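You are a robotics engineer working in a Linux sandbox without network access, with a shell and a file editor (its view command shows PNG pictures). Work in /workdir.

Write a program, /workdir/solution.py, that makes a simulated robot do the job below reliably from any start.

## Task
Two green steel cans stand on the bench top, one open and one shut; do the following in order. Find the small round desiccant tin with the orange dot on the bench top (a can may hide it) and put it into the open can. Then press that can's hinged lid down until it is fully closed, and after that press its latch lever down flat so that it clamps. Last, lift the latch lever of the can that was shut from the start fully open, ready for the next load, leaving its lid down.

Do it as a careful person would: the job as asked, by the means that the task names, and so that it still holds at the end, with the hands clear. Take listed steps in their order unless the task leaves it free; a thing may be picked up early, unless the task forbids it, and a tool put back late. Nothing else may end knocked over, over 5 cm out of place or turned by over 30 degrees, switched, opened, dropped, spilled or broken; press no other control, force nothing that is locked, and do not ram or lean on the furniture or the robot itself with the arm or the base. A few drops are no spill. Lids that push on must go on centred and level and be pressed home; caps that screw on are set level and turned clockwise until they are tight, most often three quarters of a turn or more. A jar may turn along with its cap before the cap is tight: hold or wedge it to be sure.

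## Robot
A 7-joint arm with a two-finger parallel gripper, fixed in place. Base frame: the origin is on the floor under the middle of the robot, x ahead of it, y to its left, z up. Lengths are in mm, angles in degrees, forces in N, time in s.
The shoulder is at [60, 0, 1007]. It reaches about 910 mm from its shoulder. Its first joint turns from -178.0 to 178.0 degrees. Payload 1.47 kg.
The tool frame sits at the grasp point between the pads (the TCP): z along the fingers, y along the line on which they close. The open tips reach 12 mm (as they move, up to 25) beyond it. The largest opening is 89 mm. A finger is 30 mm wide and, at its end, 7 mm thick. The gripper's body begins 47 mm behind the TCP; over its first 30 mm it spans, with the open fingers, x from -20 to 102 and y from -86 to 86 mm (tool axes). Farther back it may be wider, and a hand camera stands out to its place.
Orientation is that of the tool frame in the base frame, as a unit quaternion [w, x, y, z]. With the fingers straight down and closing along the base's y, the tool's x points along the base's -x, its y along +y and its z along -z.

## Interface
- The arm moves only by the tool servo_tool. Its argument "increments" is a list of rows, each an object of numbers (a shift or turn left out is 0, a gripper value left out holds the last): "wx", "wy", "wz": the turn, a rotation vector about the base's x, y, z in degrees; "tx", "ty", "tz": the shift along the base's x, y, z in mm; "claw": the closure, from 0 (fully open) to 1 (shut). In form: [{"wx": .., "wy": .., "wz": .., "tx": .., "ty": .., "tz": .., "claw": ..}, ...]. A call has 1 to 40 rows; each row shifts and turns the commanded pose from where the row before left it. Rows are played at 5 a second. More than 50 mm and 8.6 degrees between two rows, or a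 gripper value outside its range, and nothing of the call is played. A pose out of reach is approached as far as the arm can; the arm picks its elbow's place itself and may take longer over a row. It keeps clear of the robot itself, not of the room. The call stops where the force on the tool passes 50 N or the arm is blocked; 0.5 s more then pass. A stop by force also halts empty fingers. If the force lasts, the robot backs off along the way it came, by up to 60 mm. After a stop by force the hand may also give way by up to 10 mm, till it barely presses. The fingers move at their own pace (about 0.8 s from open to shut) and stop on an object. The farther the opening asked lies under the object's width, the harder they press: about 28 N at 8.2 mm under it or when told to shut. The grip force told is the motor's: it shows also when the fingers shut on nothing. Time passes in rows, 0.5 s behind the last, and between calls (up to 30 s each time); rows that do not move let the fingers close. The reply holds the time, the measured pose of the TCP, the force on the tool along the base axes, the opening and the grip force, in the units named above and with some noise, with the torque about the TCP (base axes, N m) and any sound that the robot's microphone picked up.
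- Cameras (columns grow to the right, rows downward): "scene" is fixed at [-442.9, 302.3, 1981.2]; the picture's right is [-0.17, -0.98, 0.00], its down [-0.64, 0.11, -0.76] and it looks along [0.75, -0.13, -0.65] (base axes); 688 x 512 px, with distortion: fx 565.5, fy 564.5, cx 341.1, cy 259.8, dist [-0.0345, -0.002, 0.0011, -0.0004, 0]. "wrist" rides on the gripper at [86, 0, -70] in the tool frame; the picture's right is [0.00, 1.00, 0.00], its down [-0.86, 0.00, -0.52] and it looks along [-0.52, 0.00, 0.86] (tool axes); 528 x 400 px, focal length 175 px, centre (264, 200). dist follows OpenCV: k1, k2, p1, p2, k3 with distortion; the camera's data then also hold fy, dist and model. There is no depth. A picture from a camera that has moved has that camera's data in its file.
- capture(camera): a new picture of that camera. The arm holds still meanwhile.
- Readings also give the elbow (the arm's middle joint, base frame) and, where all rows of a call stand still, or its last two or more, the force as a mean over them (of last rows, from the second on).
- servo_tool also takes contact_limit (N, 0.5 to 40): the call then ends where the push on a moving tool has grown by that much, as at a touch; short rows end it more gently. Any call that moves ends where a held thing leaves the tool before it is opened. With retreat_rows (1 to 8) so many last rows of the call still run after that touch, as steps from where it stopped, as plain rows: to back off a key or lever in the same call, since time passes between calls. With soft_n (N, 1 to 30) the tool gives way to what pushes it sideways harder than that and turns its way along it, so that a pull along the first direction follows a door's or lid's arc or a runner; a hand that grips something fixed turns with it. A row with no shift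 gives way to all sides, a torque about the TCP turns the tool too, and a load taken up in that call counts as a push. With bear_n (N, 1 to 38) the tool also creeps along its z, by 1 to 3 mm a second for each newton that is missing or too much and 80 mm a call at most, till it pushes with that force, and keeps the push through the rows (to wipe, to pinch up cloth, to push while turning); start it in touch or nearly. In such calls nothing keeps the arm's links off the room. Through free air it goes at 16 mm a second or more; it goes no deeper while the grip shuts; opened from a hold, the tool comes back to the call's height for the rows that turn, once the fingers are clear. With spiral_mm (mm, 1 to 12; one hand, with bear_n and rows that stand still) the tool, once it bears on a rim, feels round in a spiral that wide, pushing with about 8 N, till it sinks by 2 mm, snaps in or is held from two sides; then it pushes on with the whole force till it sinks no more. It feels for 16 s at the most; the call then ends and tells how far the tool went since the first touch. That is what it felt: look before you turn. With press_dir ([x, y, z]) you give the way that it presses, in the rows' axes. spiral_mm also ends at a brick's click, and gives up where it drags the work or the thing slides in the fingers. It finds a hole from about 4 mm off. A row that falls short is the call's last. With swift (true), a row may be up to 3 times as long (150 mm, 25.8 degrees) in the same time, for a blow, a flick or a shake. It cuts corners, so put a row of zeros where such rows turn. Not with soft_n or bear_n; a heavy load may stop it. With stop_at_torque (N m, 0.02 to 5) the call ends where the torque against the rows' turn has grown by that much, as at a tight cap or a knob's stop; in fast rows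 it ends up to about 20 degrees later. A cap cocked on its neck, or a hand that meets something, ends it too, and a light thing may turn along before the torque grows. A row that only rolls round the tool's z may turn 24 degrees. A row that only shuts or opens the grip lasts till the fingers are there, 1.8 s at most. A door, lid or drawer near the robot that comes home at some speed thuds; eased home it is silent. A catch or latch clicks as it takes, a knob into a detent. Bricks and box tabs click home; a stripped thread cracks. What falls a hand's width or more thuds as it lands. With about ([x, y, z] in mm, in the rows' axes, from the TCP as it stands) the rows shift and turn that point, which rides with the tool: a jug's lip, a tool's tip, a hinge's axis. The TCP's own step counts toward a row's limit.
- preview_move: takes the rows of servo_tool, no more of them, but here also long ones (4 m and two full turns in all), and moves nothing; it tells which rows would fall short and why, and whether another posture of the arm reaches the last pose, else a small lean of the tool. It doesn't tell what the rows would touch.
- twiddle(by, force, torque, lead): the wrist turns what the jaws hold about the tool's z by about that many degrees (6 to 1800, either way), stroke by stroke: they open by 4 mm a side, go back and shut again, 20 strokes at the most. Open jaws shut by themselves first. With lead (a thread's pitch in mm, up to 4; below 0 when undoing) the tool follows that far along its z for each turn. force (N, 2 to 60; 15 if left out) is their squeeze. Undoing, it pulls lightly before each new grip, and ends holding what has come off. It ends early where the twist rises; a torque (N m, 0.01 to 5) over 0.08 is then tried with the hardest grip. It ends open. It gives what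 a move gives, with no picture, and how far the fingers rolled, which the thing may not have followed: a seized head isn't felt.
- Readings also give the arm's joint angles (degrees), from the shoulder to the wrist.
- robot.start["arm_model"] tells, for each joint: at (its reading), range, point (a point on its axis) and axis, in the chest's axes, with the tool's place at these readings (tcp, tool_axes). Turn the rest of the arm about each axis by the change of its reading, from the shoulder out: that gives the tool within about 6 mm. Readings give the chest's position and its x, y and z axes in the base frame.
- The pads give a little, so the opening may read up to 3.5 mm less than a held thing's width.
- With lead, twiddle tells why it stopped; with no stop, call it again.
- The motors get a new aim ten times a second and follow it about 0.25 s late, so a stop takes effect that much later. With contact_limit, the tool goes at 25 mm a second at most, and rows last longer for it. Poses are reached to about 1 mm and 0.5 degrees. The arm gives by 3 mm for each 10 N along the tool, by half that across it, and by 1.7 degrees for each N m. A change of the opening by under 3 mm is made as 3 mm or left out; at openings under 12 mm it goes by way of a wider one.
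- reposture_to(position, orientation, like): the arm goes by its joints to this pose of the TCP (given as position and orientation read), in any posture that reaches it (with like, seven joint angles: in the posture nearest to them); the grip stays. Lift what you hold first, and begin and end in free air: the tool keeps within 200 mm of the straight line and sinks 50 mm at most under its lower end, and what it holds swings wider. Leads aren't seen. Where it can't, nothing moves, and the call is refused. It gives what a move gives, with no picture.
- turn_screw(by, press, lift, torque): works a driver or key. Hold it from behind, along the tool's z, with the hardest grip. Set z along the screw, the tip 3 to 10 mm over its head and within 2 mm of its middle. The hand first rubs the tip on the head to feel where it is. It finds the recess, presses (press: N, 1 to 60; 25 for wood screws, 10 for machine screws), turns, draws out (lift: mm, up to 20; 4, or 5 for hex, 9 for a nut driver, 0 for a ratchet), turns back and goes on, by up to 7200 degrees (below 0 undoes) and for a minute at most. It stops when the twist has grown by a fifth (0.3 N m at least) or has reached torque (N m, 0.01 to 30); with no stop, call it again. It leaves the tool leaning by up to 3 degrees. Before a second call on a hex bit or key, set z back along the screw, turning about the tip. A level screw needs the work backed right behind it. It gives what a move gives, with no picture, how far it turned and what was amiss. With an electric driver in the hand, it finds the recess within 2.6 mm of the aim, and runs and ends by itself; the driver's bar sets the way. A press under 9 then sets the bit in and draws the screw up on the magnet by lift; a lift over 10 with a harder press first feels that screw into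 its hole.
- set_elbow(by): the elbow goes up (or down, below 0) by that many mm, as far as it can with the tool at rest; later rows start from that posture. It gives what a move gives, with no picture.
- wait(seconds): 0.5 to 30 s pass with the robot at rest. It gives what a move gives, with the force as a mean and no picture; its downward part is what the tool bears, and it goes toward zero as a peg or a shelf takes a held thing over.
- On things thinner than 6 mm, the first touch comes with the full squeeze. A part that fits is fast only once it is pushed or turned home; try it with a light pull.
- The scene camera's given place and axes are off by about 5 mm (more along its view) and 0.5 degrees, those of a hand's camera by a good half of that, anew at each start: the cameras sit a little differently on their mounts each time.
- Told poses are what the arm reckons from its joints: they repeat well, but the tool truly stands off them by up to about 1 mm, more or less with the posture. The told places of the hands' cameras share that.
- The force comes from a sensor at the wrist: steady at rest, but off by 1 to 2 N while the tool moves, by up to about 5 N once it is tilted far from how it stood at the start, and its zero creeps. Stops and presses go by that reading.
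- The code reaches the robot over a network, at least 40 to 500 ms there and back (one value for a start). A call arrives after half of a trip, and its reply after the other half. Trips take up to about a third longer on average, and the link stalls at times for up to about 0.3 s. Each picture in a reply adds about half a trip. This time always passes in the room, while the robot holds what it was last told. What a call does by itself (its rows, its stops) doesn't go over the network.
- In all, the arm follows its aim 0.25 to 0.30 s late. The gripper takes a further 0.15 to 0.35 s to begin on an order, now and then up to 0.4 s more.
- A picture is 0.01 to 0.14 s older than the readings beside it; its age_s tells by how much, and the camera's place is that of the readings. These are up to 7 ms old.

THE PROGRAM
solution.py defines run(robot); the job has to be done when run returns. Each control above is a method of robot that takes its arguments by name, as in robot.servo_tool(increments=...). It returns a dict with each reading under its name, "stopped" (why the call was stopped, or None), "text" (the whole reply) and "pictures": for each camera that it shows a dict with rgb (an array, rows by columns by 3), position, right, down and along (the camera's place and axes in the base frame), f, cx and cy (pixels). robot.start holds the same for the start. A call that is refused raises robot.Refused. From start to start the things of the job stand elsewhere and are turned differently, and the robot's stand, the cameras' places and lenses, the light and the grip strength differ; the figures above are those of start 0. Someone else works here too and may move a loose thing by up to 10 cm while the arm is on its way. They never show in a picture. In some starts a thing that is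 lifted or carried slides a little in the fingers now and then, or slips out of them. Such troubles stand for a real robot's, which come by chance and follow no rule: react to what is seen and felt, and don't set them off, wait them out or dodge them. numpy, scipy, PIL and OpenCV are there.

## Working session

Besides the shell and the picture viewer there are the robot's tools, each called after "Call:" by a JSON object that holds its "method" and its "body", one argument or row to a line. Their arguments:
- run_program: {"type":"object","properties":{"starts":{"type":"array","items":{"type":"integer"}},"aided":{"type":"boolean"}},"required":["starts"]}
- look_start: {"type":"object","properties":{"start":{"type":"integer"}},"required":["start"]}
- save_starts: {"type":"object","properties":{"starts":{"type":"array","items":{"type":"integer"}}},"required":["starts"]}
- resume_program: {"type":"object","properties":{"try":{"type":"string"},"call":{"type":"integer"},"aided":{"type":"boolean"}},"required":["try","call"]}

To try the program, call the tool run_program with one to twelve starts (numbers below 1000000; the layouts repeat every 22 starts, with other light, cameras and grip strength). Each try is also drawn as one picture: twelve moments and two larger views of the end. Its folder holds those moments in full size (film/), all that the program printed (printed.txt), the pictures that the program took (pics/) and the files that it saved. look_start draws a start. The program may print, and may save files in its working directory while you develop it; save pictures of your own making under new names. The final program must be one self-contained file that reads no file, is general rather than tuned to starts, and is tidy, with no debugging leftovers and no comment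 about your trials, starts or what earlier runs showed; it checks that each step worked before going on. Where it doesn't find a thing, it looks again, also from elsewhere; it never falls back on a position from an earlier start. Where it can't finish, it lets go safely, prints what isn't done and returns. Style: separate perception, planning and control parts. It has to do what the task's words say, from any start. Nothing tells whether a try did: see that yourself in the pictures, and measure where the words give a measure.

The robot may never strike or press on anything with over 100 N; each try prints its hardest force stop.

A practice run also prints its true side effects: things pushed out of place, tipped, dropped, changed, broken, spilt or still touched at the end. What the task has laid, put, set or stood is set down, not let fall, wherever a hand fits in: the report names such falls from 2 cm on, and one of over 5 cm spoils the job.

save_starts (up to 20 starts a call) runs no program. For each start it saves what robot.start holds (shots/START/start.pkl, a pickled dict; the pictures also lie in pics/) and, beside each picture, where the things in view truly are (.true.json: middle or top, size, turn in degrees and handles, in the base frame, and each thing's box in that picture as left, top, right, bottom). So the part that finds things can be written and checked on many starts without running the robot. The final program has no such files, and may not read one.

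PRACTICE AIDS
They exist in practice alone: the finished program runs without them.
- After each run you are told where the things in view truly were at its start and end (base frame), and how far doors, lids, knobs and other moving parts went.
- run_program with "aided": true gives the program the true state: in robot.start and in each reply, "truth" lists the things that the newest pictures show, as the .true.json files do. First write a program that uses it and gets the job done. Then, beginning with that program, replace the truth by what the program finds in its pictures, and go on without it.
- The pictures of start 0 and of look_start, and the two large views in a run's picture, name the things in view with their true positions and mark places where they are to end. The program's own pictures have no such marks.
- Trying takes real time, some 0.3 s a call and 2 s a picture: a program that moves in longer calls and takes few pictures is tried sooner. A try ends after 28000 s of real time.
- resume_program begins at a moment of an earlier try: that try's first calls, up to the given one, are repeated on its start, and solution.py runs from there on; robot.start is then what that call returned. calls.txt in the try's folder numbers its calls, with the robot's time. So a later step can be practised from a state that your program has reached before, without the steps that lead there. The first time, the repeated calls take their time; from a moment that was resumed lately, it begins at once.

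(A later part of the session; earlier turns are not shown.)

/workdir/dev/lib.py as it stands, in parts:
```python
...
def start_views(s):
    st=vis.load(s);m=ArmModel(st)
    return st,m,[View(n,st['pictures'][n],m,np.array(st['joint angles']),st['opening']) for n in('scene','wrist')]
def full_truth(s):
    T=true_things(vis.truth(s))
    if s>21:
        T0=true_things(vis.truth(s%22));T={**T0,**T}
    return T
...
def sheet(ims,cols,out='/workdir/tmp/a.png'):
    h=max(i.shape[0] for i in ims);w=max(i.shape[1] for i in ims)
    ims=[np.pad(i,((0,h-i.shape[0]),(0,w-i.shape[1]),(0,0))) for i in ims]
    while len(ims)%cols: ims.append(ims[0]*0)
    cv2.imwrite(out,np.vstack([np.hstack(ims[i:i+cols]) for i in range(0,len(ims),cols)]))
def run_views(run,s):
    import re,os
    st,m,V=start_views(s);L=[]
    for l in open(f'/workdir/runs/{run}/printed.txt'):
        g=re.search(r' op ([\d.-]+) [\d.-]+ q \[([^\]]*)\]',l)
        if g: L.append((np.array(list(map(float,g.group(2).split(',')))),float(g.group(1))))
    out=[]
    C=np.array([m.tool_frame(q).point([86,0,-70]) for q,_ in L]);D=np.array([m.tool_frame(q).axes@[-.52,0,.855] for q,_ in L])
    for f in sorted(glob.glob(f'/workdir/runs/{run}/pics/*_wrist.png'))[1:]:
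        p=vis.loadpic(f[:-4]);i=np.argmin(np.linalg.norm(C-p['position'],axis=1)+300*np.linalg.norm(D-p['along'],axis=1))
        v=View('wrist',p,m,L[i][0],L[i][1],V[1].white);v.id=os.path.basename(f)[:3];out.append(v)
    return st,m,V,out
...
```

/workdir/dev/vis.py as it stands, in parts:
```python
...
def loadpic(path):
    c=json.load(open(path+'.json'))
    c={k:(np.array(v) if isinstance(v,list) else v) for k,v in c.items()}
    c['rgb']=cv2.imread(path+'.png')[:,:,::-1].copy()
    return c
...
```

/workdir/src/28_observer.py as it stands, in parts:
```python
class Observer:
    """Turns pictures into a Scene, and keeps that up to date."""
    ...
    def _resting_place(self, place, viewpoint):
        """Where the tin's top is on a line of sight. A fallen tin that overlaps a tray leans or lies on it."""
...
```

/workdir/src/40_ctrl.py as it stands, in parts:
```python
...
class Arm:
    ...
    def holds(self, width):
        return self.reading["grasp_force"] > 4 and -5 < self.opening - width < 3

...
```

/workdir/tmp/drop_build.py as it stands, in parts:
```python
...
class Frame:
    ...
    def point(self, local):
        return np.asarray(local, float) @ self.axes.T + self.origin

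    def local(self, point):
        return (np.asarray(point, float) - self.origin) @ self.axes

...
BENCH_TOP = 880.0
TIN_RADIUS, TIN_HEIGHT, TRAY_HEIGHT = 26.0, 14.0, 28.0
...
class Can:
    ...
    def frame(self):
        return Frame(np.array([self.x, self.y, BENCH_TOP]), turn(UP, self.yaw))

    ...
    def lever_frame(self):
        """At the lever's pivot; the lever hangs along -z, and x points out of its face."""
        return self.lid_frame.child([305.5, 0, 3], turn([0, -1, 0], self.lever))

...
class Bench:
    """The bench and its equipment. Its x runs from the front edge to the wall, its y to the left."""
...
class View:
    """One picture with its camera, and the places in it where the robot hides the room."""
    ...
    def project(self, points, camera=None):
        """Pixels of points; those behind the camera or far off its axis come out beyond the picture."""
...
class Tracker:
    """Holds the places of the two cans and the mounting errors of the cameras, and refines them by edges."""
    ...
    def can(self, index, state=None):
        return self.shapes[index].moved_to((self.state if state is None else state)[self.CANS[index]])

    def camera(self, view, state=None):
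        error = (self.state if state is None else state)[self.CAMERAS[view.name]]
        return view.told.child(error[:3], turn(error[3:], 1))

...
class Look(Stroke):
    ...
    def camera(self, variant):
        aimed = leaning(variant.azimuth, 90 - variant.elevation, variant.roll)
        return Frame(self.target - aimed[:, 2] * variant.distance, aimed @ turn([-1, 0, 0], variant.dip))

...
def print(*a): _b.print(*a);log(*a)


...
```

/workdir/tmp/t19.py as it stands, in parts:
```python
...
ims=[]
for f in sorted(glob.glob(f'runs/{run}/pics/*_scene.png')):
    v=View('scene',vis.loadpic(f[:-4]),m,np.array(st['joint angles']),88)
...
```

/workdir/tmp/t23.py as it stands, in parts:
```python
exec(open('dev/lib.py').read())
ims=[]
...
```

Call:
{"method": "run_program", "body": {
  "starts": [2002,2003,2004,2005,2006,2007,2008,2009,2010,2011,2012]
}}

```text
start 2002: the program ran to its end; ended at 226 s after 125 calls; force stops 0; side effects: none; picture: runs/047_start2002/film.png
truly, at the start (base frame, mm): orange-dot desiccant tin middle [778.0, 181.0, 887.0], turned -72.0 degrees; can lid middle [323.0, 163.0, 1209.0], turned to 103.0 degrees (shut 0.0, open 103.0); can latch middle [304.0, 138.0, 1401.0], turned to 70.0 degrees (shut 0.0, open 70.0); can latch middle [255.0, 538.0, 1022.0], turned to -0.0 degrees (shut 0.0, open 70.0); waiting unmarked steel can middle [440.0, 319.0, 971.0], turned -37.0 degrees
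truly, at the end (base frame, mm): can lid middle [438.0, 316.0, 1066.0], turned to -0.0 degrees (shut 0.0, open 103.0); can latch middle [533.0, 443.0, 1022.0], turned to -0.0 degrees (shut 0.0, open 70.0); can latch middle [229.0, 512.0, 1054.0], turned to 70.0 degrees (shut 0.0, open 70.0); can lid middle [366.0, 649.0, 1066.0], turned to -0.0 degrees (shut 0.0, open 103.0); lot 2210 steel can middle [365.0, 647.0, 971.0], turned 135.0 degrees; waiting unmarked steel can middle [440.0, 319.0, 971.0], turned -37.0 degrees
truly, parts that move: can lid turns from 0 (shut) to 103 (open) degrees: 103 at the start, -0 to 103 on the way, -0 at the end; can latch turns from 0 (shut) to 70 (open) degrees: 70 at the start, 70 to 70 on the way, 70 at the end; can latch turns from 0 (shut) to 70 (open) degrees: -0 at the start, -0 to 70 on the way, 70 at the end; can lid turns from 0 (shut) to 103 (open) degrees: 103 at the start, -0 to 103 on the way, -0 at the end; can lid turns from 0 (shut) to 103 (open) degrees: -0 at the start, -0 to -0 on the way, -0 at the end; can latch turns from 0 (shut) to 70 (open) degrees: -0 at the start, -0 to -0 on the way, -0 at the end; emergency stop slides from 0 (shut) to 8 (open) mm: 0 at the start, 0 to 0 on the way, 0 at the end; can latch turns from 0 (shut) to 70 (open) degrees: 68.9 at the start, 68.9 to 68.9 on the way, 68.9 at the end
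The job is done.

start 2003: the program ran to its end; ended at 227 s after 121 calls; force stops 0; side effects: none; picture: runs/047_start2003/film.png
truly, at the start (base frame, mm): orange-dot desiccant tin middle [793.0, -10.0, 887.0], turned 95.0 degrees; can lid middle [413.0, 393.0, 1209.0], turned to 103.0 degrees (shut 0.0, open 103.0); can latch middle [410.0, 425.0, 1401.0], turned to 70.0 degrees (shut 0.0, open 70.0); can latch middle [184.0, 467.0, 1022.0], turned to -0.0 degrees (shut 0.0, open 70.0); waiting unmarked steel can middle [432.0, 199.0, 971.0], turned -175.0 degrees
truly, at the end (base frame, mm): can lid middle [432.0, 202.0, 1066.0], turned to -0.0 degrees (shut 0.0, open 103.0); can latch middle [447.0, 45.0, 1022.0], turned to -0.0 degrees (shut 0.0, open 70.0); can latch middle [159.0, 439.0, 1054.0], turned to 70.0 degrees (shut 0.0, open 70.0); can lid middle [296.0, 578.0, 1066.0], turned to -0.0 degrees (shut 0.0, open 103.0); lot 2210 steel can middle [294.0, 576.0, 971.0], turned 135.0 degrees
truly, parts that move: can lid turns from 0 (shut) to 103 (open) degrees: 103 at the start, -0 to 103 on the way, -0 at the end; can latch turns from 0 (shut) to 70 (open) degrees: 70 at the start, 70 to 70 on the way, 70 at the end; can latch turns from 0 (shut) to 70 (open) degrees: -0 at the start, -0 to -0 on the way, -0 at the end; can lid turns from 0 (shut) to 103 (open) degrees: 103 at the start, -0 to 103 on the way, -0 at the end; can lid turns from 0 (shut) to 103 (open) degrees: -0 at the start, -0 to -0 on the way, -0 at the end; right bench drawer slides from 0 (shut) to 360 (open) mm: 0 at the start, 0 to 0 on the way, 0 at the end; can latch turns from 0 (shut) to 70 (open) degrees: 68.9 at the start, 68.9 to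 68.9 on the way, 68.9 at the end; can latch turns from 0 (shut) to 70 (open) degrees: 47.4 at the start, -0 to 47.4 on the way, -0 at the end
While putting the tin into the open can: the fingers missed the tin
While putting the tin into the open can: the tin could not be lifted
The job is done.

start 2004: the program ran to its end; ended at 224 s after 129 calls; force stops 0; side effects: none; picture: runs/047_start2004/film.png
truly, at the start (base frame, mm): orange-dot desiccant tin middle [668.0, -12.0, 887.0], turned 76.0 degrees; can lid middle [562.0, -27.0, 1209.0], turned to 103.0 degrees (shut 0.0, open 103.0); can latch middle [583.0, -50.0, 1401.0], turned to 70.0 degrees (shut 0.0, open 70.0); can latch middle [220.0, 432.0, 1022.0], turned to -0.0 degrees (shut 0.0, open 70.0); waiting unmarked steel can middle [431.0, 118.0, 971.0], turned 42.0 degrees
truly, at the end (base frame, mm): can lid middle [433.0, 116.0, 1066.0], turned to -0.0 degrees (shut 0.0, open 103.0); can latch middle [327.0, 233.0, 1022.0], turned to -0.0 degrees (shut 0.0, open 70.0); can latch middle [194.0, 406.0, 1054.0], turned to 70.0 degrees (shut 0.0, open 70.0); can lid middle [331.0, 543.0, 1066.0], turned to -0.0 degrees (shut 0.0, open 103.0); lot 2210 steel can middle [329.0, 541.0, 971.0], turned 135.0 degrees; bench scale tare button middle [100.0, 765.0, 944.0], slid to -0.0 (shut 0.0, open 2.0); waiting unmarked steel can middle [431.0, 118.0, 971.0], turned 42.0 degrees; metal frame middle [672.0, 389.0, 1045.0], turned -45.0 degrees
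truly, parts that move: can lid turns from 0 (shut) to 103 (open) degrees: 103 at the start, -0 to 103 on the way, -0 at the end; can latch turns from 0 (shut) to 70 (open) degrees: 70 at the start, 70 to 70 on the way, 70 at the end; can latch turns from 0 (shut) to 70 (open) degrees: -0 at the start, -0 to 70 on the way, 70 at the end; can lid turns from 0 (shut) to 103 (open) degrees: 103 at the start, -0 to 103 on the way, -0 at the end; can lid turns from 0 (shut) to 103 (open) degrees: -0 at the start, -0 to 0.5 on the way, -0 at the end; bench scale tare button slides from 0 (shut) to 2 (open) mm: -0 at the start, -0 to -0 on the way, -0 at the end; right bench drawer slides from 0 (shut) to 360 (open) mm: 0 at the start, 0 to 0 on the way, 0 at the end; can latch turns from 0 (shut) to 70 (open) degrees: 69.1 at the start, 69.1 to 69.1 on the way, 69.1 at the end
While putting the tin into the open can: the fingers missed the tin
The job is done.

start 2005: the program ran to its end; ended at 370 s after 174 calls; force stops 0; side effects: none; picture: runs/047_start2005/film.png
truly, at the start (base frame, mm): orange-dot desiccant tin middle [551.0, -624.0, 887.0], turned -141.0 degrees; can lid middle [475.0, -286.0, 1066.0], turned to -0.0 degrees (shut 0.0, open 103.0); can latch middle [555.0, -422.0, 1022.0], turned to 0.0 degrees (shut 0.0, open 70.0); can latch middle [510.0, 200.0, 1022.0], turned to -0.0 degrees (shut 0.0, open 70.0); waiting unmarked steel can middle [476.0, -289.0, 971.0], turned -150.0 degrees; can lid middle [668.0, 200.0, 1066.0], turned to -0.0 degrees (shut 0.0, open 103.0)
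truly, at the end (base frame, mm): can lid middle [474.0, -286.0, 1066.0], turned to -0.0 degrees (shut 0.0, open 103.0); can latch middle [553.0, -422.0, 1022.0], turned to -0.0 degrees (shut 0.0, open 70.0); can latch middle [474.0, 200.0, 1054.0], turned to 70.0 degrees (shut 0.0, open 70.0); can lid middle [668.0, 200.0, 1066.0], turned to -0.0 degrees (shut 0.0, open 103.0); lot 2210 steel can middle [666.0, 200.0, 971.0], turned 90.0 degrees
truly, parts that move: can lid turns from 0 (shut) to 103 (open) degrees: -0 at the start, -0 to -0 on the way, -0 at the end; can latch turns from 0 (shut) to 70 (open) degrees: 0 at the start, 0 to 70 on the way, 70 at the end; can latch turns from 0 (shut) to 70 (open) degrees: -0 at the start, -0 to 70 on the way, 70 at the end; can lid turns from 0 (shut) to 103 (open) degrees: -0 at the start, -0 to 0.5 on the way, -0 at the end; bench scale tare button slides from 0 (shut) to 2 (open) mm: -0 at the start, -0 to -0 on the way, -0 at the end; can lid turns from 0 (shut) to 103 (open) degrees: -0 at the start, -0 to 103 on the way, -0 at the end; right bench drawer slides from 0 (shut) to 360 (open) mm: 0 at the start, 0 to 0 on the way, 0 at the end; can latch turns from 0 (shut) to 70 (open) degrees: 70 at the start, 70 to 70 on the way, 70 at the end
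While putting the tin into the open can: the arm was stopped on its way: the held thing left the tool; the commanded pose is now the measured one
The job is done.

start 2006: the program ran to its end; ended at 209 s after 114 calls; force stops 0; side effects: none; picture: runs/047_start2006/film.png
truly, at the start (base frame, mm): orange-dot desiccant tin middle [741.0, -222.0, 887.0], turned 14.0 degrees; waiting unmarked steel can top [418.0, 132.0, 883.0], turned -137.0 degrees; can lid middle [289.0, 272.0, 1209.0], turned to 103.0 degrees (shut 0.0, open 103.0); can latch middle [267.0, 295.0, 1401.0], turned to 70.0 degrees (shut 0.0, open 70.0); can latch middle [220.0, 432.0, 1022.0], turned to -0.0 degrees (shut 0.0, open 70.0); waiting unmarked steel can middle [421.0, 129.0, 971.0], turned -137.0 degrees
truly, at the end (base frame, mm): can lid middle [419.0, 130.0, 1066.0], turned to -0.0 degrees (shut 0.0, open 103.0); can latch middle [525.0, 14.0, 1022.0], turned to -0.0 degrees (shut 0.0, open 70.0); can latch middle [193.0, 406.0, 1054.0], turned to 70.0 degrees (shut 0.0, open 70.0); can lid middle [331.0, 543.0, 1066.0], turned to -0.0 degrees (shut 0.0, open 103.0); lot 2210 steel can middle [329.0, 541.0, 971.0], turned 135.0 degrees
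truly, parts that move: can lid turns from 0 (shut) to 103 (open) degrees: 103 at the start, -0 to 103 on the way, -0 at the end; can latch turns from 0 (shut) to 70 (open) degrees: 70 at the start, 70 to 70 on the way, 70 at the end; can latch turns from 0 (shut) to 70 (open) degrees: -0 at the start, -0 to 70 on the way, 70 at the end; can lid turns from 0 (shut) to 103 (open) degrees: 103 at the start, -0 to 103 on the way, -0 at the end; can lid turns from 0 (shut) to 103 (open) degrees: -0 at the start, -0 to 0.3 on the way, -0 at the end; can latch turns from 0 (shut) to 70 (open) degrees: 68.6 at the start, 68.6 to 68.6 on the way, 68.6 at the end; right bench drawer slides from 0 (shut) to 360 (open) mm: 0 at the start, 0 to 0 on the way, 0 at the end; can latch turns from 0 (shut) to 70 (open) degrees: 45.6 at the start, -0 to 45.6 on the way, -0 at the end
The job is done.

start 2007: the program ran to its end; ended at 186 s after 105 calls; force stops 0; side effects: none; picture: runs/047_start2007/film.png
truly, at the start (base frame, mm): orange-dot desiccant tin middle [594.0, -59.0, 887.0], turned 151.0 degrees; waiting unmarked steel can top [430.0, 192.0, 883.0], turned -86.0 degrees; can lid middle [240.0, 179.0, 1209.0], turned to 103.0 degrees (shut 0.0, open 103.0); can latch middle [208.0, 177.0, 1401.0], turned to 70.0 degrees (shut 0.0, open 70.0); can latch middle [113.0, 538.0, 1022.0], turned to -0.0 degrees (shut 0.0, open 70.0); waiting unmarked steel can middle [434.0, 193.0, 971.0], turned -86.0 degrees; metal frame middle [566.0, 495.0, 1045.0], turned -45.0 degrees; brass cartridge middle [673.0, 235.0, 893.0], turned 48.0 degrees
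truly, at the end (base frame, mm): can lid middle [432.0, 191.0, 1066.0], turned to -0.0 degrees (shut 0.0, open 103.0); can latch middle [589.0, 201.0, 1022.0], turned to -0.0 degrees (shut 0.0, open 70.0); can latch middle [88.0, 511.0, 1053.0], turned to 69.4 degrees (shut 0.0, open 70.0); can lid middle [225.0, 649.0, 1066.0], turned to -0.0 degrees (shut 0.0, open 103.0); lot 2210 steel can middle [223.0, 647.0, 971.0], turned 135.0 degrees
truly, parts that move: can lid turns from 0 (shut) to 103 (open) degrees: 103 at the start, -0 to 103 on the way, -0 at the end; can latch turns from 0 (shut) to 70 (open) degrees: 70 at the start, 70 to 70 on the way, 70 at the end; can latch turns from 0 (shut) to 70 (open) degrees: -0 at the start, -0 to 70 on the way, 70 at the end; can lid turns from 0 (shut) to 103 (open) degrees: 103 at the start, -0 to 103 on the way, -0 at the end; can lid turns from 0 (shut) to 103 (open) degrees: -0 at the start, -0 to 0.2 on the way, -0 at the end; reset button slides from 0 (shut) to 4 (open) mm: -0 at the start, -0 to -0 on the way, -0 at the end; can latch turns from 0 (shut) to 70 (open) degrees: 68.3 at the start, 68.3 to 68.3 on the way, 68.3 at the end; can latch turns from 0 (shut) to 70 (open) degrees: 46 at the start, 10.4 to 46 on the way, 10.4 at the end
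The job is done.

start 2008: the program ran to its end; ended at 185 s after 99 calls; force stops 0; side effects: none; picture: runs/047_start2008/film.png
truly, at the start (base frame, mm): orange-dot desiccant tin middle [682.0, 153.0, 887.0], turned 87.0 degrees; waiting unmarked steel can top [470.0, 60.0, 883.0], turned 46.0 degrees; can lid middle [608.0, -72.0, 1209.0], turned to 103.0 degrees (shut 0.0, open 103.0); can latch middle [631.0, -93.0, 1401.0], turned to 70.0 degrees (shut 0.0, open 70.0); can latch middle [255.0, 396.0, 1022.0], turned to -0.0 degrees (shut 0.0, open 70.0); waiting unmarked steel can middle [467.0, 63.0, 971.0], turned 46.0 degrees; metal frame middle [707.0, 354.0, 1045.0], turned -45.0 degrees; brass cartridge middle [631.0, 277.0, 897.0], turned 48.0 degrees
truly, at the end (base frame, mm): can lid middle [469.0, 61.0, 1066.0], turned to -0.0 degrees (shut 0.0, open 103.0); can latch middle [355.0, 170.0, 1022.0], turned to -0.0 degrees (shut 0.0, open 70.0); can latch middle [229.0, 370.0, 1054.0], turned to 70.0 degrees (shut 0.0, open 70.0); can lid middle [367.0, 508.0, 1066.0], turned to -0.0 degrees (shut 0.0, open 103.0); lot 2210 steel can middle [365.0, 506.0, 971.0], turned 135.0 degrees
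truly, parts that move: can lid turns from 0 (shut) to 103 (open) degrees: 103 at the start, -0 to 103 on the way, -0 at the end; can latch turns from 0 (shut) to 70 (open) degrees: 70 at the start, 70 to 70 on the way, 70 at the end; can latch turns from 0 (shut) to 70 (open) degrees: -0 at the start, -0 to 70 on the way, 70 at the end; can lid turns from 0 (shut) to 103 (open) degrees: 103 at the start, -0 to 103 on the way, -0 at the end; can lid turns from 0 (shut) to 103 (open) degrees: -0 at the start, -0 to -0 on the way, -0 at the end; bench scale tare button slides from 0 (shut) to 2 (open) mm: -0 at the start, -0 to -0 on the way, -0 at the end; can latch turns from 0 (shut) to 70 (open) degrees: 69.1 at the start, 69.1 to 69.1 on the way, 69.1 at the end; can latch turns from 0 (shut) to 70 (open) degrees: 45.6 at the start, -0 to 45.6 on the way, -0 at the end
The job is done.

start 2009: the program ran to its end; ended at 248 s after 137 calls; force stops 0; side effects: none; picture: runs/047_start2009/film.png
truly, at the start (base frame, mm): orange-dot desiccant tin middle [786.0, 180.0, 887.0], turned -26.0 degrees; can lid middle [361.0, 261.0, 1209.0], turned to 103.0 degrees (shut 0.0, open 103.0); can latch middle [338.0, 283.0, 1401.0], turned to 70.0 degrees (shut 0.0, open 70.0); can latch middle [326.0, 396.0, 1022.0], turned to -0.0 degrees (shut 0.0, open 70.0); waiting unmarked steel can middle [504.0, 128.0, 971.0], turned -133.0 degrees
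truly, at the end (base frame, mm): can lid middle [502.0, 130.0, 1066.0], turned to -0.0 degrees (shut 0.0, open 103.0); can latch middle [617.0, 22.0, 1022.0], turned to -0.0 degrees (shut 0.0, open 70.0); can latch middle [299.0, 371.0, 1054.0], turned to 70.0 degrees (shut 0.0, open 70.0); can lid middle [437.0, 508.0, 1066.0], turned to -0.0 degrees (shut 0.0, open 103.0); lot 2210 steel can middle [435.0, 506.0, 971.0], turned 135.0 degrees; waiting unmarked steel can middle [504.0, 128.0, 971.0], turned -133.0 degrees
truly, parts that move: can lid turns from 0 (shut) to 103 (open) degrees: 103 at the start, -0 to 103 on the way, -0 at the end; can latch turns from 0 (shut) to 70 (open) degrees: 70 at the start, 70 to 70 on the way, 70 at the end; can latch turns from 0 (shut) to 70 (open) degrees: -0 at the start, -0 to -0 on the way, 0 at the end; can lid turns from 0 (shut) to 103 (open) degrees: 103 at the start, -0 to 103 on the way, -0 at the end; can lid turns from 0 (shut) to 103 (open) degrees: -0 at the start, -0 to 0.5 on the way, -0 at the end; right bench drawer slides from 0 (shut) to 360 (open) mm: 0 at the start, 0 to 0 on the way, 0 at the end; can latch turns from 0 (shut) to 70 (open) degrees: 68.2 at the start, 68.2 to 68.2 on the way, 68.2 at the end; can latch turns from 0 (shut) to 70 (open) degrees: 47.8 at the start, -0 to 47.8 on the way, -0 at the end
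While putting the tin into the open can: the fingers missed the tin
The job is done.

start 2010: the program ran to its end; ended at 297 s after 166 calls; force stops 0; side effects: none; picture: runs/047_start2010/film.png
truly, at the start (base frame, mm): orange-dot desiccant tin middle [598.0, -278.0, 887.0], turned -136.0 degrees; waiting unmarked steel can top [575.0, -19.0, 883.0], turned -142.0 degrees; can lid middle [458.0, 132.0, 1209.0], turned to 103.0 degrees (shut 0.0, open 103.0); can latch middle [439.0, 156.0, 1401.0], turned to 70.0 degrees (shut 0.0, open 70.0); can latch middle [610.0, 450.0, 1022.0], turned to -0.0 degrees (shut 0.0, open 70.0); waiting unmarked steel can middle [578.0, -23.0, 971.0], turned -142.0 degrees
truly, at the end (base frame, mm): can lid middle [575.0, -21.0, 1066.0], turned to -0.0 degrees (shut 0.0, open 103.0); can latch middle [671.0, -146.0, 1022.0], turned to -0.0 degrees (shut 0.0, open 70.0); can latch middle [573.0, 450.0, 1054.0], turned to 70.0 degrees (shut 0.0, open 70.0); can lid middle [767.0, 450.0, 1066.0], turned to -0.0 degrees (shut 0.0, open 103.0); lot 2210 steel can middle [765.0, 450.0, 971.0], turned 90.0 degrees
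truly, parts that move: can lid turns from 0 (shut) to 103 (open) degrees: 103 at the start, -0 to 103 on the way, -0 at the end; can latch turns from 0 (shut) to 70 (open) degrees: 70 at the start, 70 to 70 on the way, 70 at the end; can latch turns from 0 (shut) to 70 (open) degrees: -0 at the start, -0 to 0.1 on the way, 0.1 at the end; can lid turns from 0 (shut) to 103 (open) degrees: 103 at the start, -0 to 103 on the way, -0 at the end; can lid turns from 0 (shut) to 103 (open) degrees: -0 at the start, -0 to -0 on the way, -0 at the end; right bench drawer slides from 0 (shut) to 360 (open) mm: 0 at the start, 0 to 0 on the way, 0 at the end; can latch turns from 0 (shut) to 70 (open) degrees: 70 at the start, 70 to 70 on the way, 70 at the end; can latch turns from 0 (shut) to 70 (open) degrees: 68.3 at the start, 68.3 to 68.3 on the way, 68.3 at the end
While putting the tin into the open can: the arm was stopped on its way: the held thing left the tool; the commanded pose is now the measured one
While putting the tin into the open can: the tin is not where it was seen
The job is done.

start 2011: the program ran to its end; ended at 222 s after 120 calls; force stops 0; side effects: none; picture: runs/047_start2011/film.png
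truly, at the start (base frame, mm): orange-dot desiccant tin middle [850.0, -98.0, 887.0], turned -4.0 degrees; waiting unmarked steel can top [444.0, 168.0, 883.0], turned -158.0 degrees; can lid middle [371.0, 344.0, 1209.0], turned to 103.0 degrees (shut 0.0, open 103.0); can latch middle [359.0, 373.0, 1401.0], turned to 70.0 degrees (shut 0.0, open 70.0); can latch middle [255.0, 396.0, 1022.0], turned to -0.0 degrees (shut 0.0, open 70.0); waiting unmarked steel can middle [446.0, 164.0, 971.0], turned -158.0 degrees
truly, at the end (base frame, mm): can lid middle [444.0, 166.0, 1066.0], turned to -0.0 degrees (shut 0.0, open 103.0); can latch middle [504.0, 20.0, 1022.0], turned to -0.0 degrees (shut 0.0, open 70.0); can latch middle [229.0, 370.0, 1054.0], turned to 70.0 degrees (shut 0.0, open 70.0); can lid middle [367.0, 508.0, 1066.0], turned to -0.0 degrees (shut 0.0, open 103.0); lot 2210 steel can middle [365.0, 506.0, 971.0], turned 135.0 degrees; waiting unmarked steel can middle [445.0, 164.0, 971.0], turned -158.0 degrees; metal frame middle [707.0, 354.0, 1045.0], turned -45.0 degrees
truly, parts that move: can lid turns from 0 (shut) to 103 (open) degrees: 103 at the start, -0 to 103 on the way, -0 at the end; can latch turns from 0 (shut) to 70 (open) degrees: 70 at the start, 70 to 70 on the way, 70 at the end; can latch turns from 0 (shut) to 70 (open) degrees: -0 at the start, -0 to -0 on the way, -0 at the end; can lid turns from 0 (shut) to 103 (open) degrees: 103 at the start, -0 to 103 on the way, -0 at the end; can lid turns from 0 (shut) to 103 (open) degrees: -0 at the start, -0 to 0.4 on the way, -0 at the end; reset button slides from 0 (shut) to 4 (open) mm: -0 at the start, -0 to -0 on the way, -0 at the end; tray belt start button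 slides from 0 (shut) to 4 (open) mm: -0 at the start, -0 to -0 on the way, -0 at the end; tray belt stop button slides from 0 (shut) to 4 (open) mm: -0 at the start, -0 to -0 on the way, -0 at the end
The job is done.

start 2012: the program ran to its end; ended at 223 s after 132 calls; force stops 0; side effects: none; picture: runs/047_start2012/film.png
truly, at the start (base frame, mm): orange-dot desiccant tin middle [526.0, -494.0, 887.0], turned -110.0 degrees; waiting unmarked steel can top [465.0, -58.0, 883.0], turned 161.0 degrees; can lid middle [527.0, 122.0, 1209.0], turned to 103.0 degrees (shut 0.0, open 103.0); can latch middle [537.0, 152.0, 1401.0], turned to 70.0 degrees (shut 0.0, open 70.0); can latch middle [510.0, 200.0, 1022.0], turned to -0.0 degrees (shut 0.0, open 70.0); waiting unmarked steel can middle [464.0, -62.0, 971.0], turned 161.0 degrees; can lid middle [668.0, 200.0, 1066.0], turned to -0.0 degrees (shut 0.0, open 103.0)
truly, at the end (base frame, mm): can lid middle [464.0, -60.0, 1066.0], turned to -0.0 degrees (shut 0.0, open 103.0); can latch middle [474.0, 201.0, 1053.0], turned to 69.3 degrees (shut 0.0, open 70.0); can lid middle [668.0, 200.0, 1066.0], turned to -0.0 degrees (shut 0.0, open 103.0); lot 2210 steel can middle [666.0, 200.0, 971.0], turned 90.0 degrees; waiting unmarked steel can middle [463.0, -62.0, 971.0], turned 161.0 degrees
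truly, parts that move: can lid turns from 0 (shut) to 103 (open) degrees: 103 at the start, -0 to 103 on the way, -0 at the end; can latch turns from 0 (shut) to 70 (open) degrees: 70 at the start, 70 to 70 on the way, 70 at the end; can latch turns from 0 (shut) to 70 (open) degrees: -0 at the start, -0 to 0.1 on the way, 0.1 at the end; can lid turns from 0 (shut) to 103 (open) degrees: -0 at the start, -0 to 0.4 on the way, -0 at the end; can lid turns from 0 (shut) to 103 (open) degrees: 103 at the start, -0 to 103 on the way, -0 at the end; bench scale tare button slides from 0 (shut) to 2 (open) mm: -0 at the start, -0 to -0 on the way, -0 at the end; reset button slides from 0 (shut) to 4 (open) mm: -0 at the start, -0 to -0 on the way, -0 at the end; counter zero button slides from 0 (shut) to 4 (open) mm: -0 at the start, -0 to -0 on the way, -0 at the end
While putting the tin into the open can: the fingers met something over the tin
While putting the tin into the open can: the arm was stopped on its way: the held thing left the tool; the commanded pose is now the measured one
The job is done.
```

```bash
cd /workdir && cat > tmp/t24.py <<'E'
exec(open('dev/lib.py').read())
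for run in sys.argv[1:]:
    s=int(run.split('start')[1])%22
    st,m,V=start_views(s);can=full_truth(s)['open'];ims=[]
    for f in sorted(glob.glob(f'runs/{run}/pics/*_wrist.png'))[3:]:
        p=vis.loadpic(f[:-4]);im=cv2.imread(f);im=cv2.resize((255*(im/255.)**.7).astype(np.uint8),None,fx=.6,fy=.6,interpolation=cv2.INTER_AREA)
        cv2.putText(im,run[-4:]+' '+f[-13:-10],(5,20),0,.6,(0,255,255),2);ims.append(im)
    sheet(ims[:18],6,f'tmp/{run}.png')
E
python3 tmp/t24.py 047_start2005 047_start2010 047_start2012 047_start2003
```

```text
(no output)
```

View /workdir/tmp/047_start2012.png

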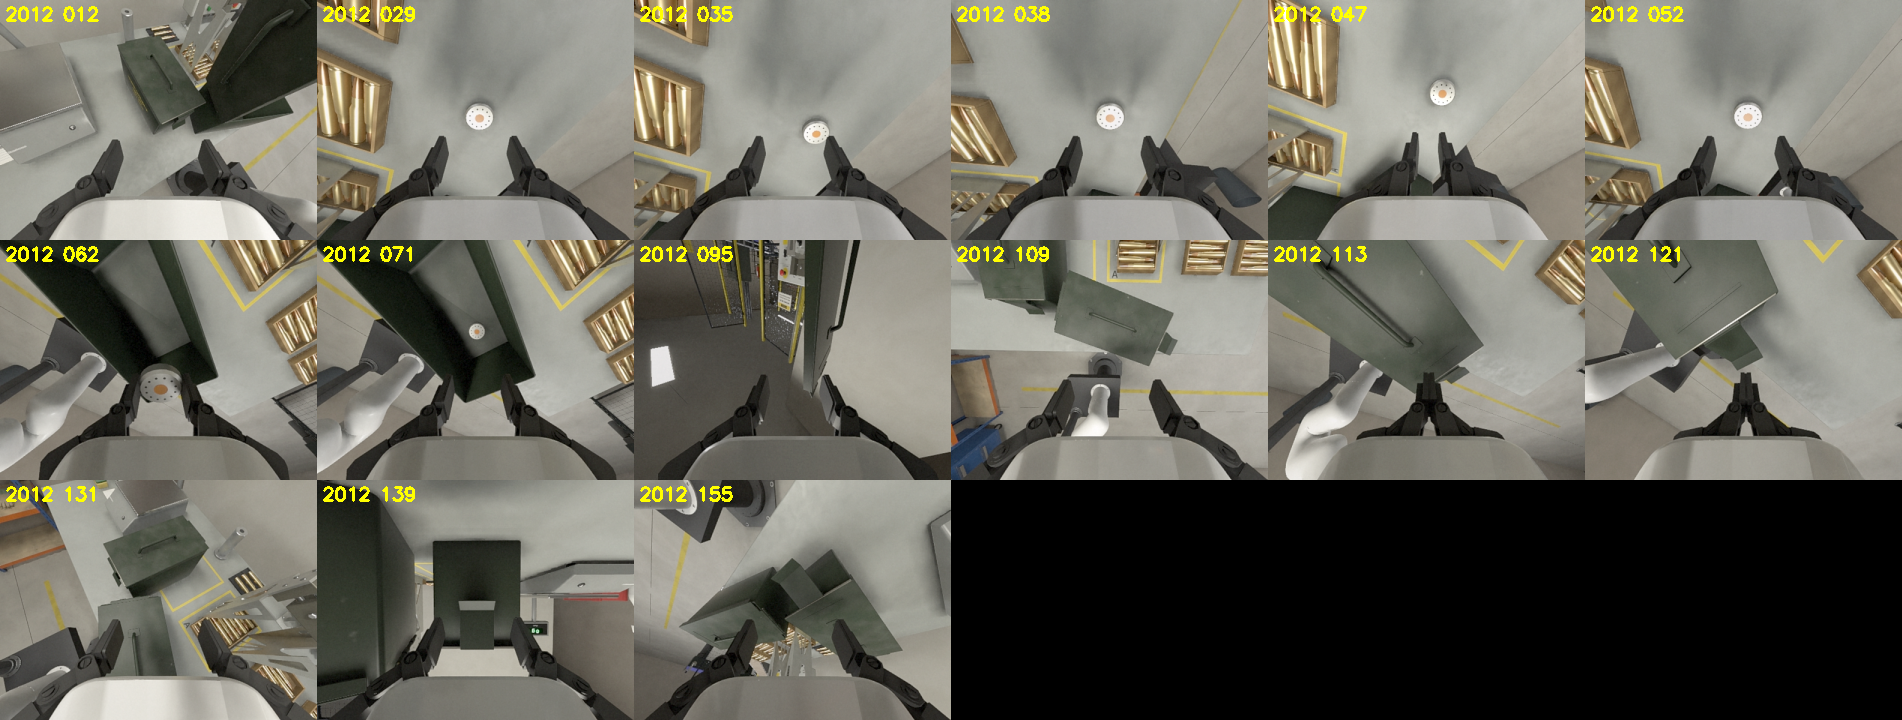

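View /workdir/tmp/047_start2010.png

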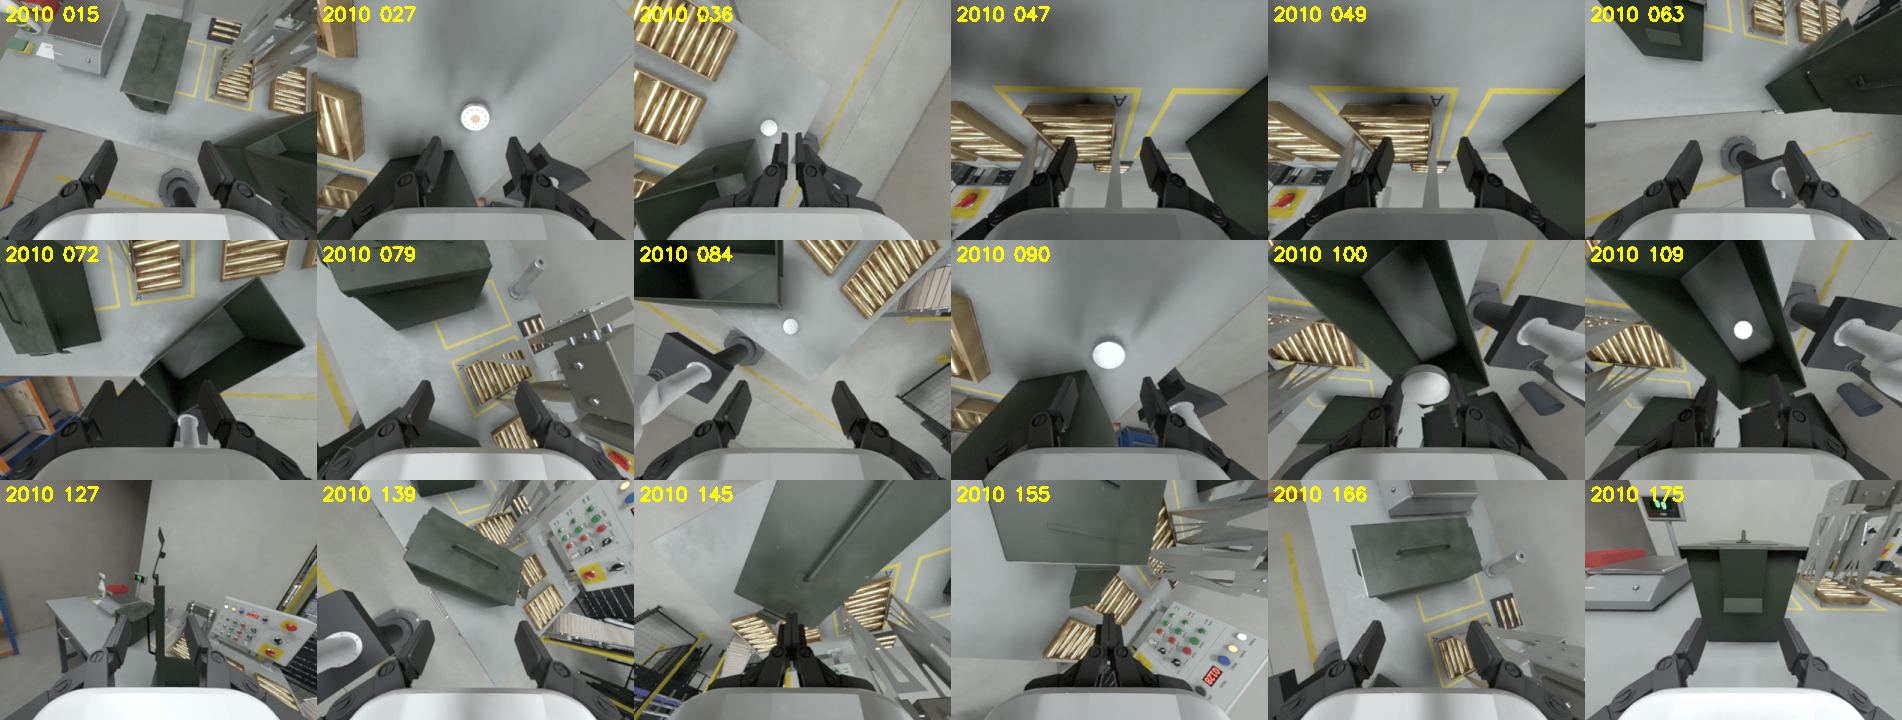

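View /workdir/tmp/047_start2005.png

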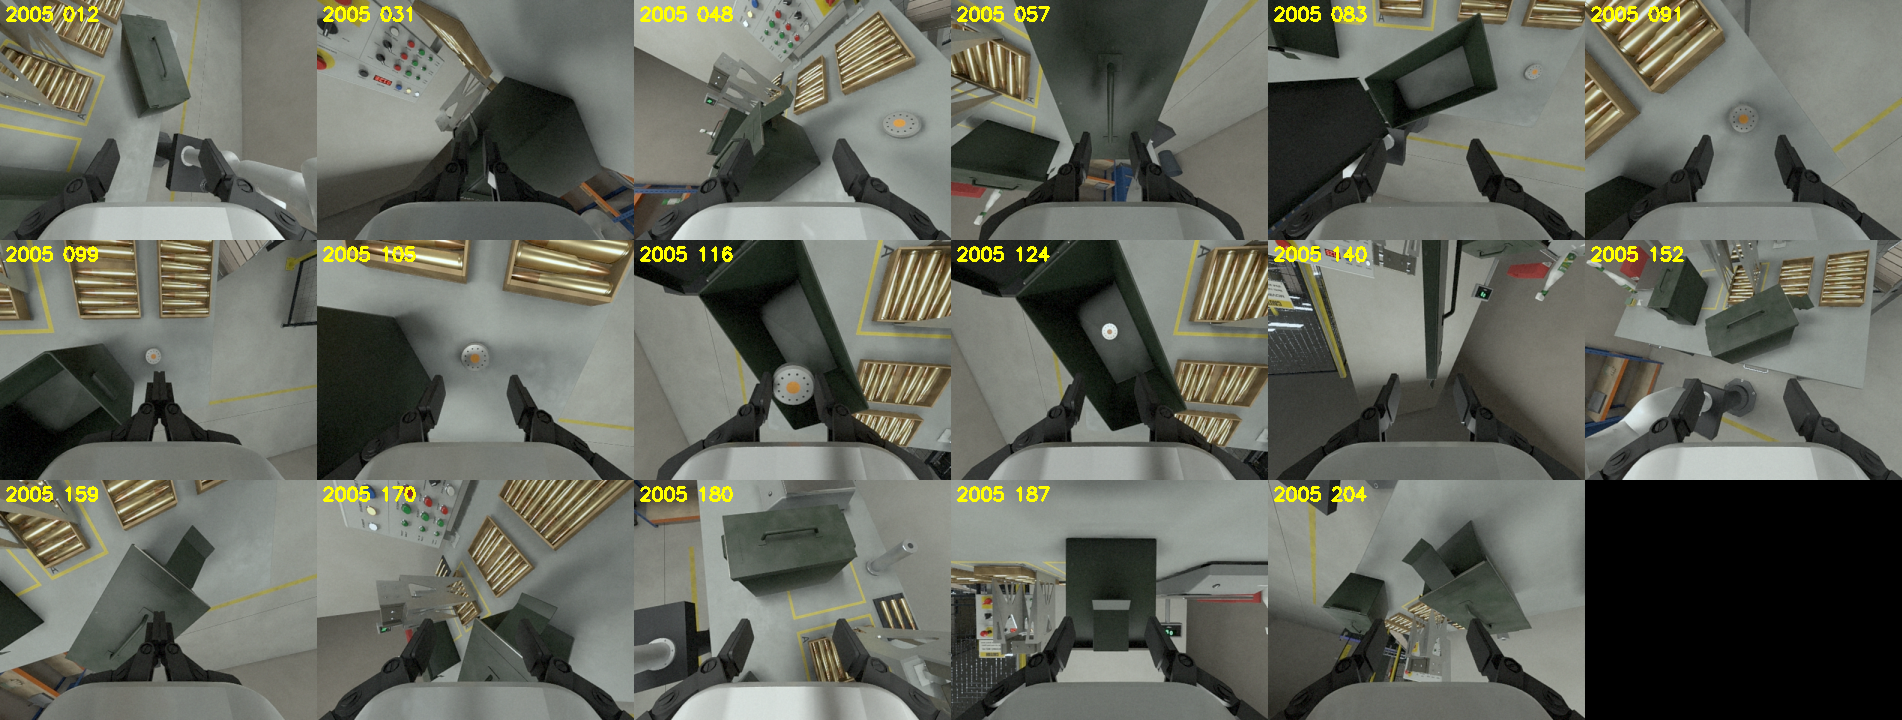

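```bash
cd /workdir && cat > tmp/t25.py <<'E'
exec(open('dev/lib.py').read())
import collections
# false sightings on the trays that a fall would let through
run='047_start2010';st,m,V=start_views(8);T=full_truth(8)
o=Observer(m);o.tracker=Tracker([T['open'],T['shut']]);o.bench=Bench(T['shut']);o.tin_may_have_fallen=True
c=np.r_[600,0,BENCH_TOP+TIN_HEIGHT]
for n in('036_wrist','037_scene','038_scene','047_wrist'):
    try: p=vis.loadpic(f'runs/{run}/pics/{n}')
    except Exception: continue
    v=View(n[4:],p,m,np.array(st['joint angles']),88)
    for det in(find_dots,find_tilted_dots,find_discs):
        print(n,p['position'],det.__name__,[(round(s,2),o.bench.frame.local(o._resting_place(x,v.camera.origin)).round()) for s,x in det(v,c,900) if o.bench.holds(x,-100)][:4])
run='047_start2012';st,m,V=start_views(10);can=replace(full_truth(10)['open'],lid=0,lever=30);ims=[]
for f in sorted(glob.glob(f'runs/{run}/pics/*_scene.png'))[-6:]:
    v=View('scene',vis.loadpic(f[:-4]),m,np.array(st['joint angles']),88)
    u=v.project(can.lever_frame.point([[0,0,-20]]))[0].astype(int)
    im=cv2.imread(f)[u[1]-40:u[1]+40,u[0]-40:u[0]+40]
    im=cv2.resize((255*(im/255.)**.6).astype(np.uint8),None,fx=4,fy=4,interpolation=cv2.INTER_CUBIC)
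    cv2.putText(im,f[-13:-10],(5,20),0,.7,(0,255,255),2);ims.append(im)
sheet(ims,6)
E
python3 tmp/t25.py
```

```text
036_wrist [ 617.2 -306.1 1239. ] find_dots [(0.14, array([ 338., -287.,   32.]))]
036_wrist [ 617.2 -306.1 1239. ] find_tilted_dots [(0.06, array([ 338., -287.,   32.]))]
036_wrist [ 617.2 -306.1 1239. ] find_discs [(0.74, array([ 133., -685.,   14.]))]
037_scene [ 673.7 -956.6 2170.9] find_dots []
037_scene [ 673.7 -956.6 2170.9] find_tilted_dots []
037_scene [ 673.7 -956.6 2170.9] find_discs [(0.77, array([ 141., -687.,   14.]))]
047_wrist [ 651.5  161.6 1018.3] find_dots []
047_wrist [ 651.5  161.6 1018.3] find_tilted_dots []
047_wrist [ 651.5  161.6 1018.3] find_discs []
```

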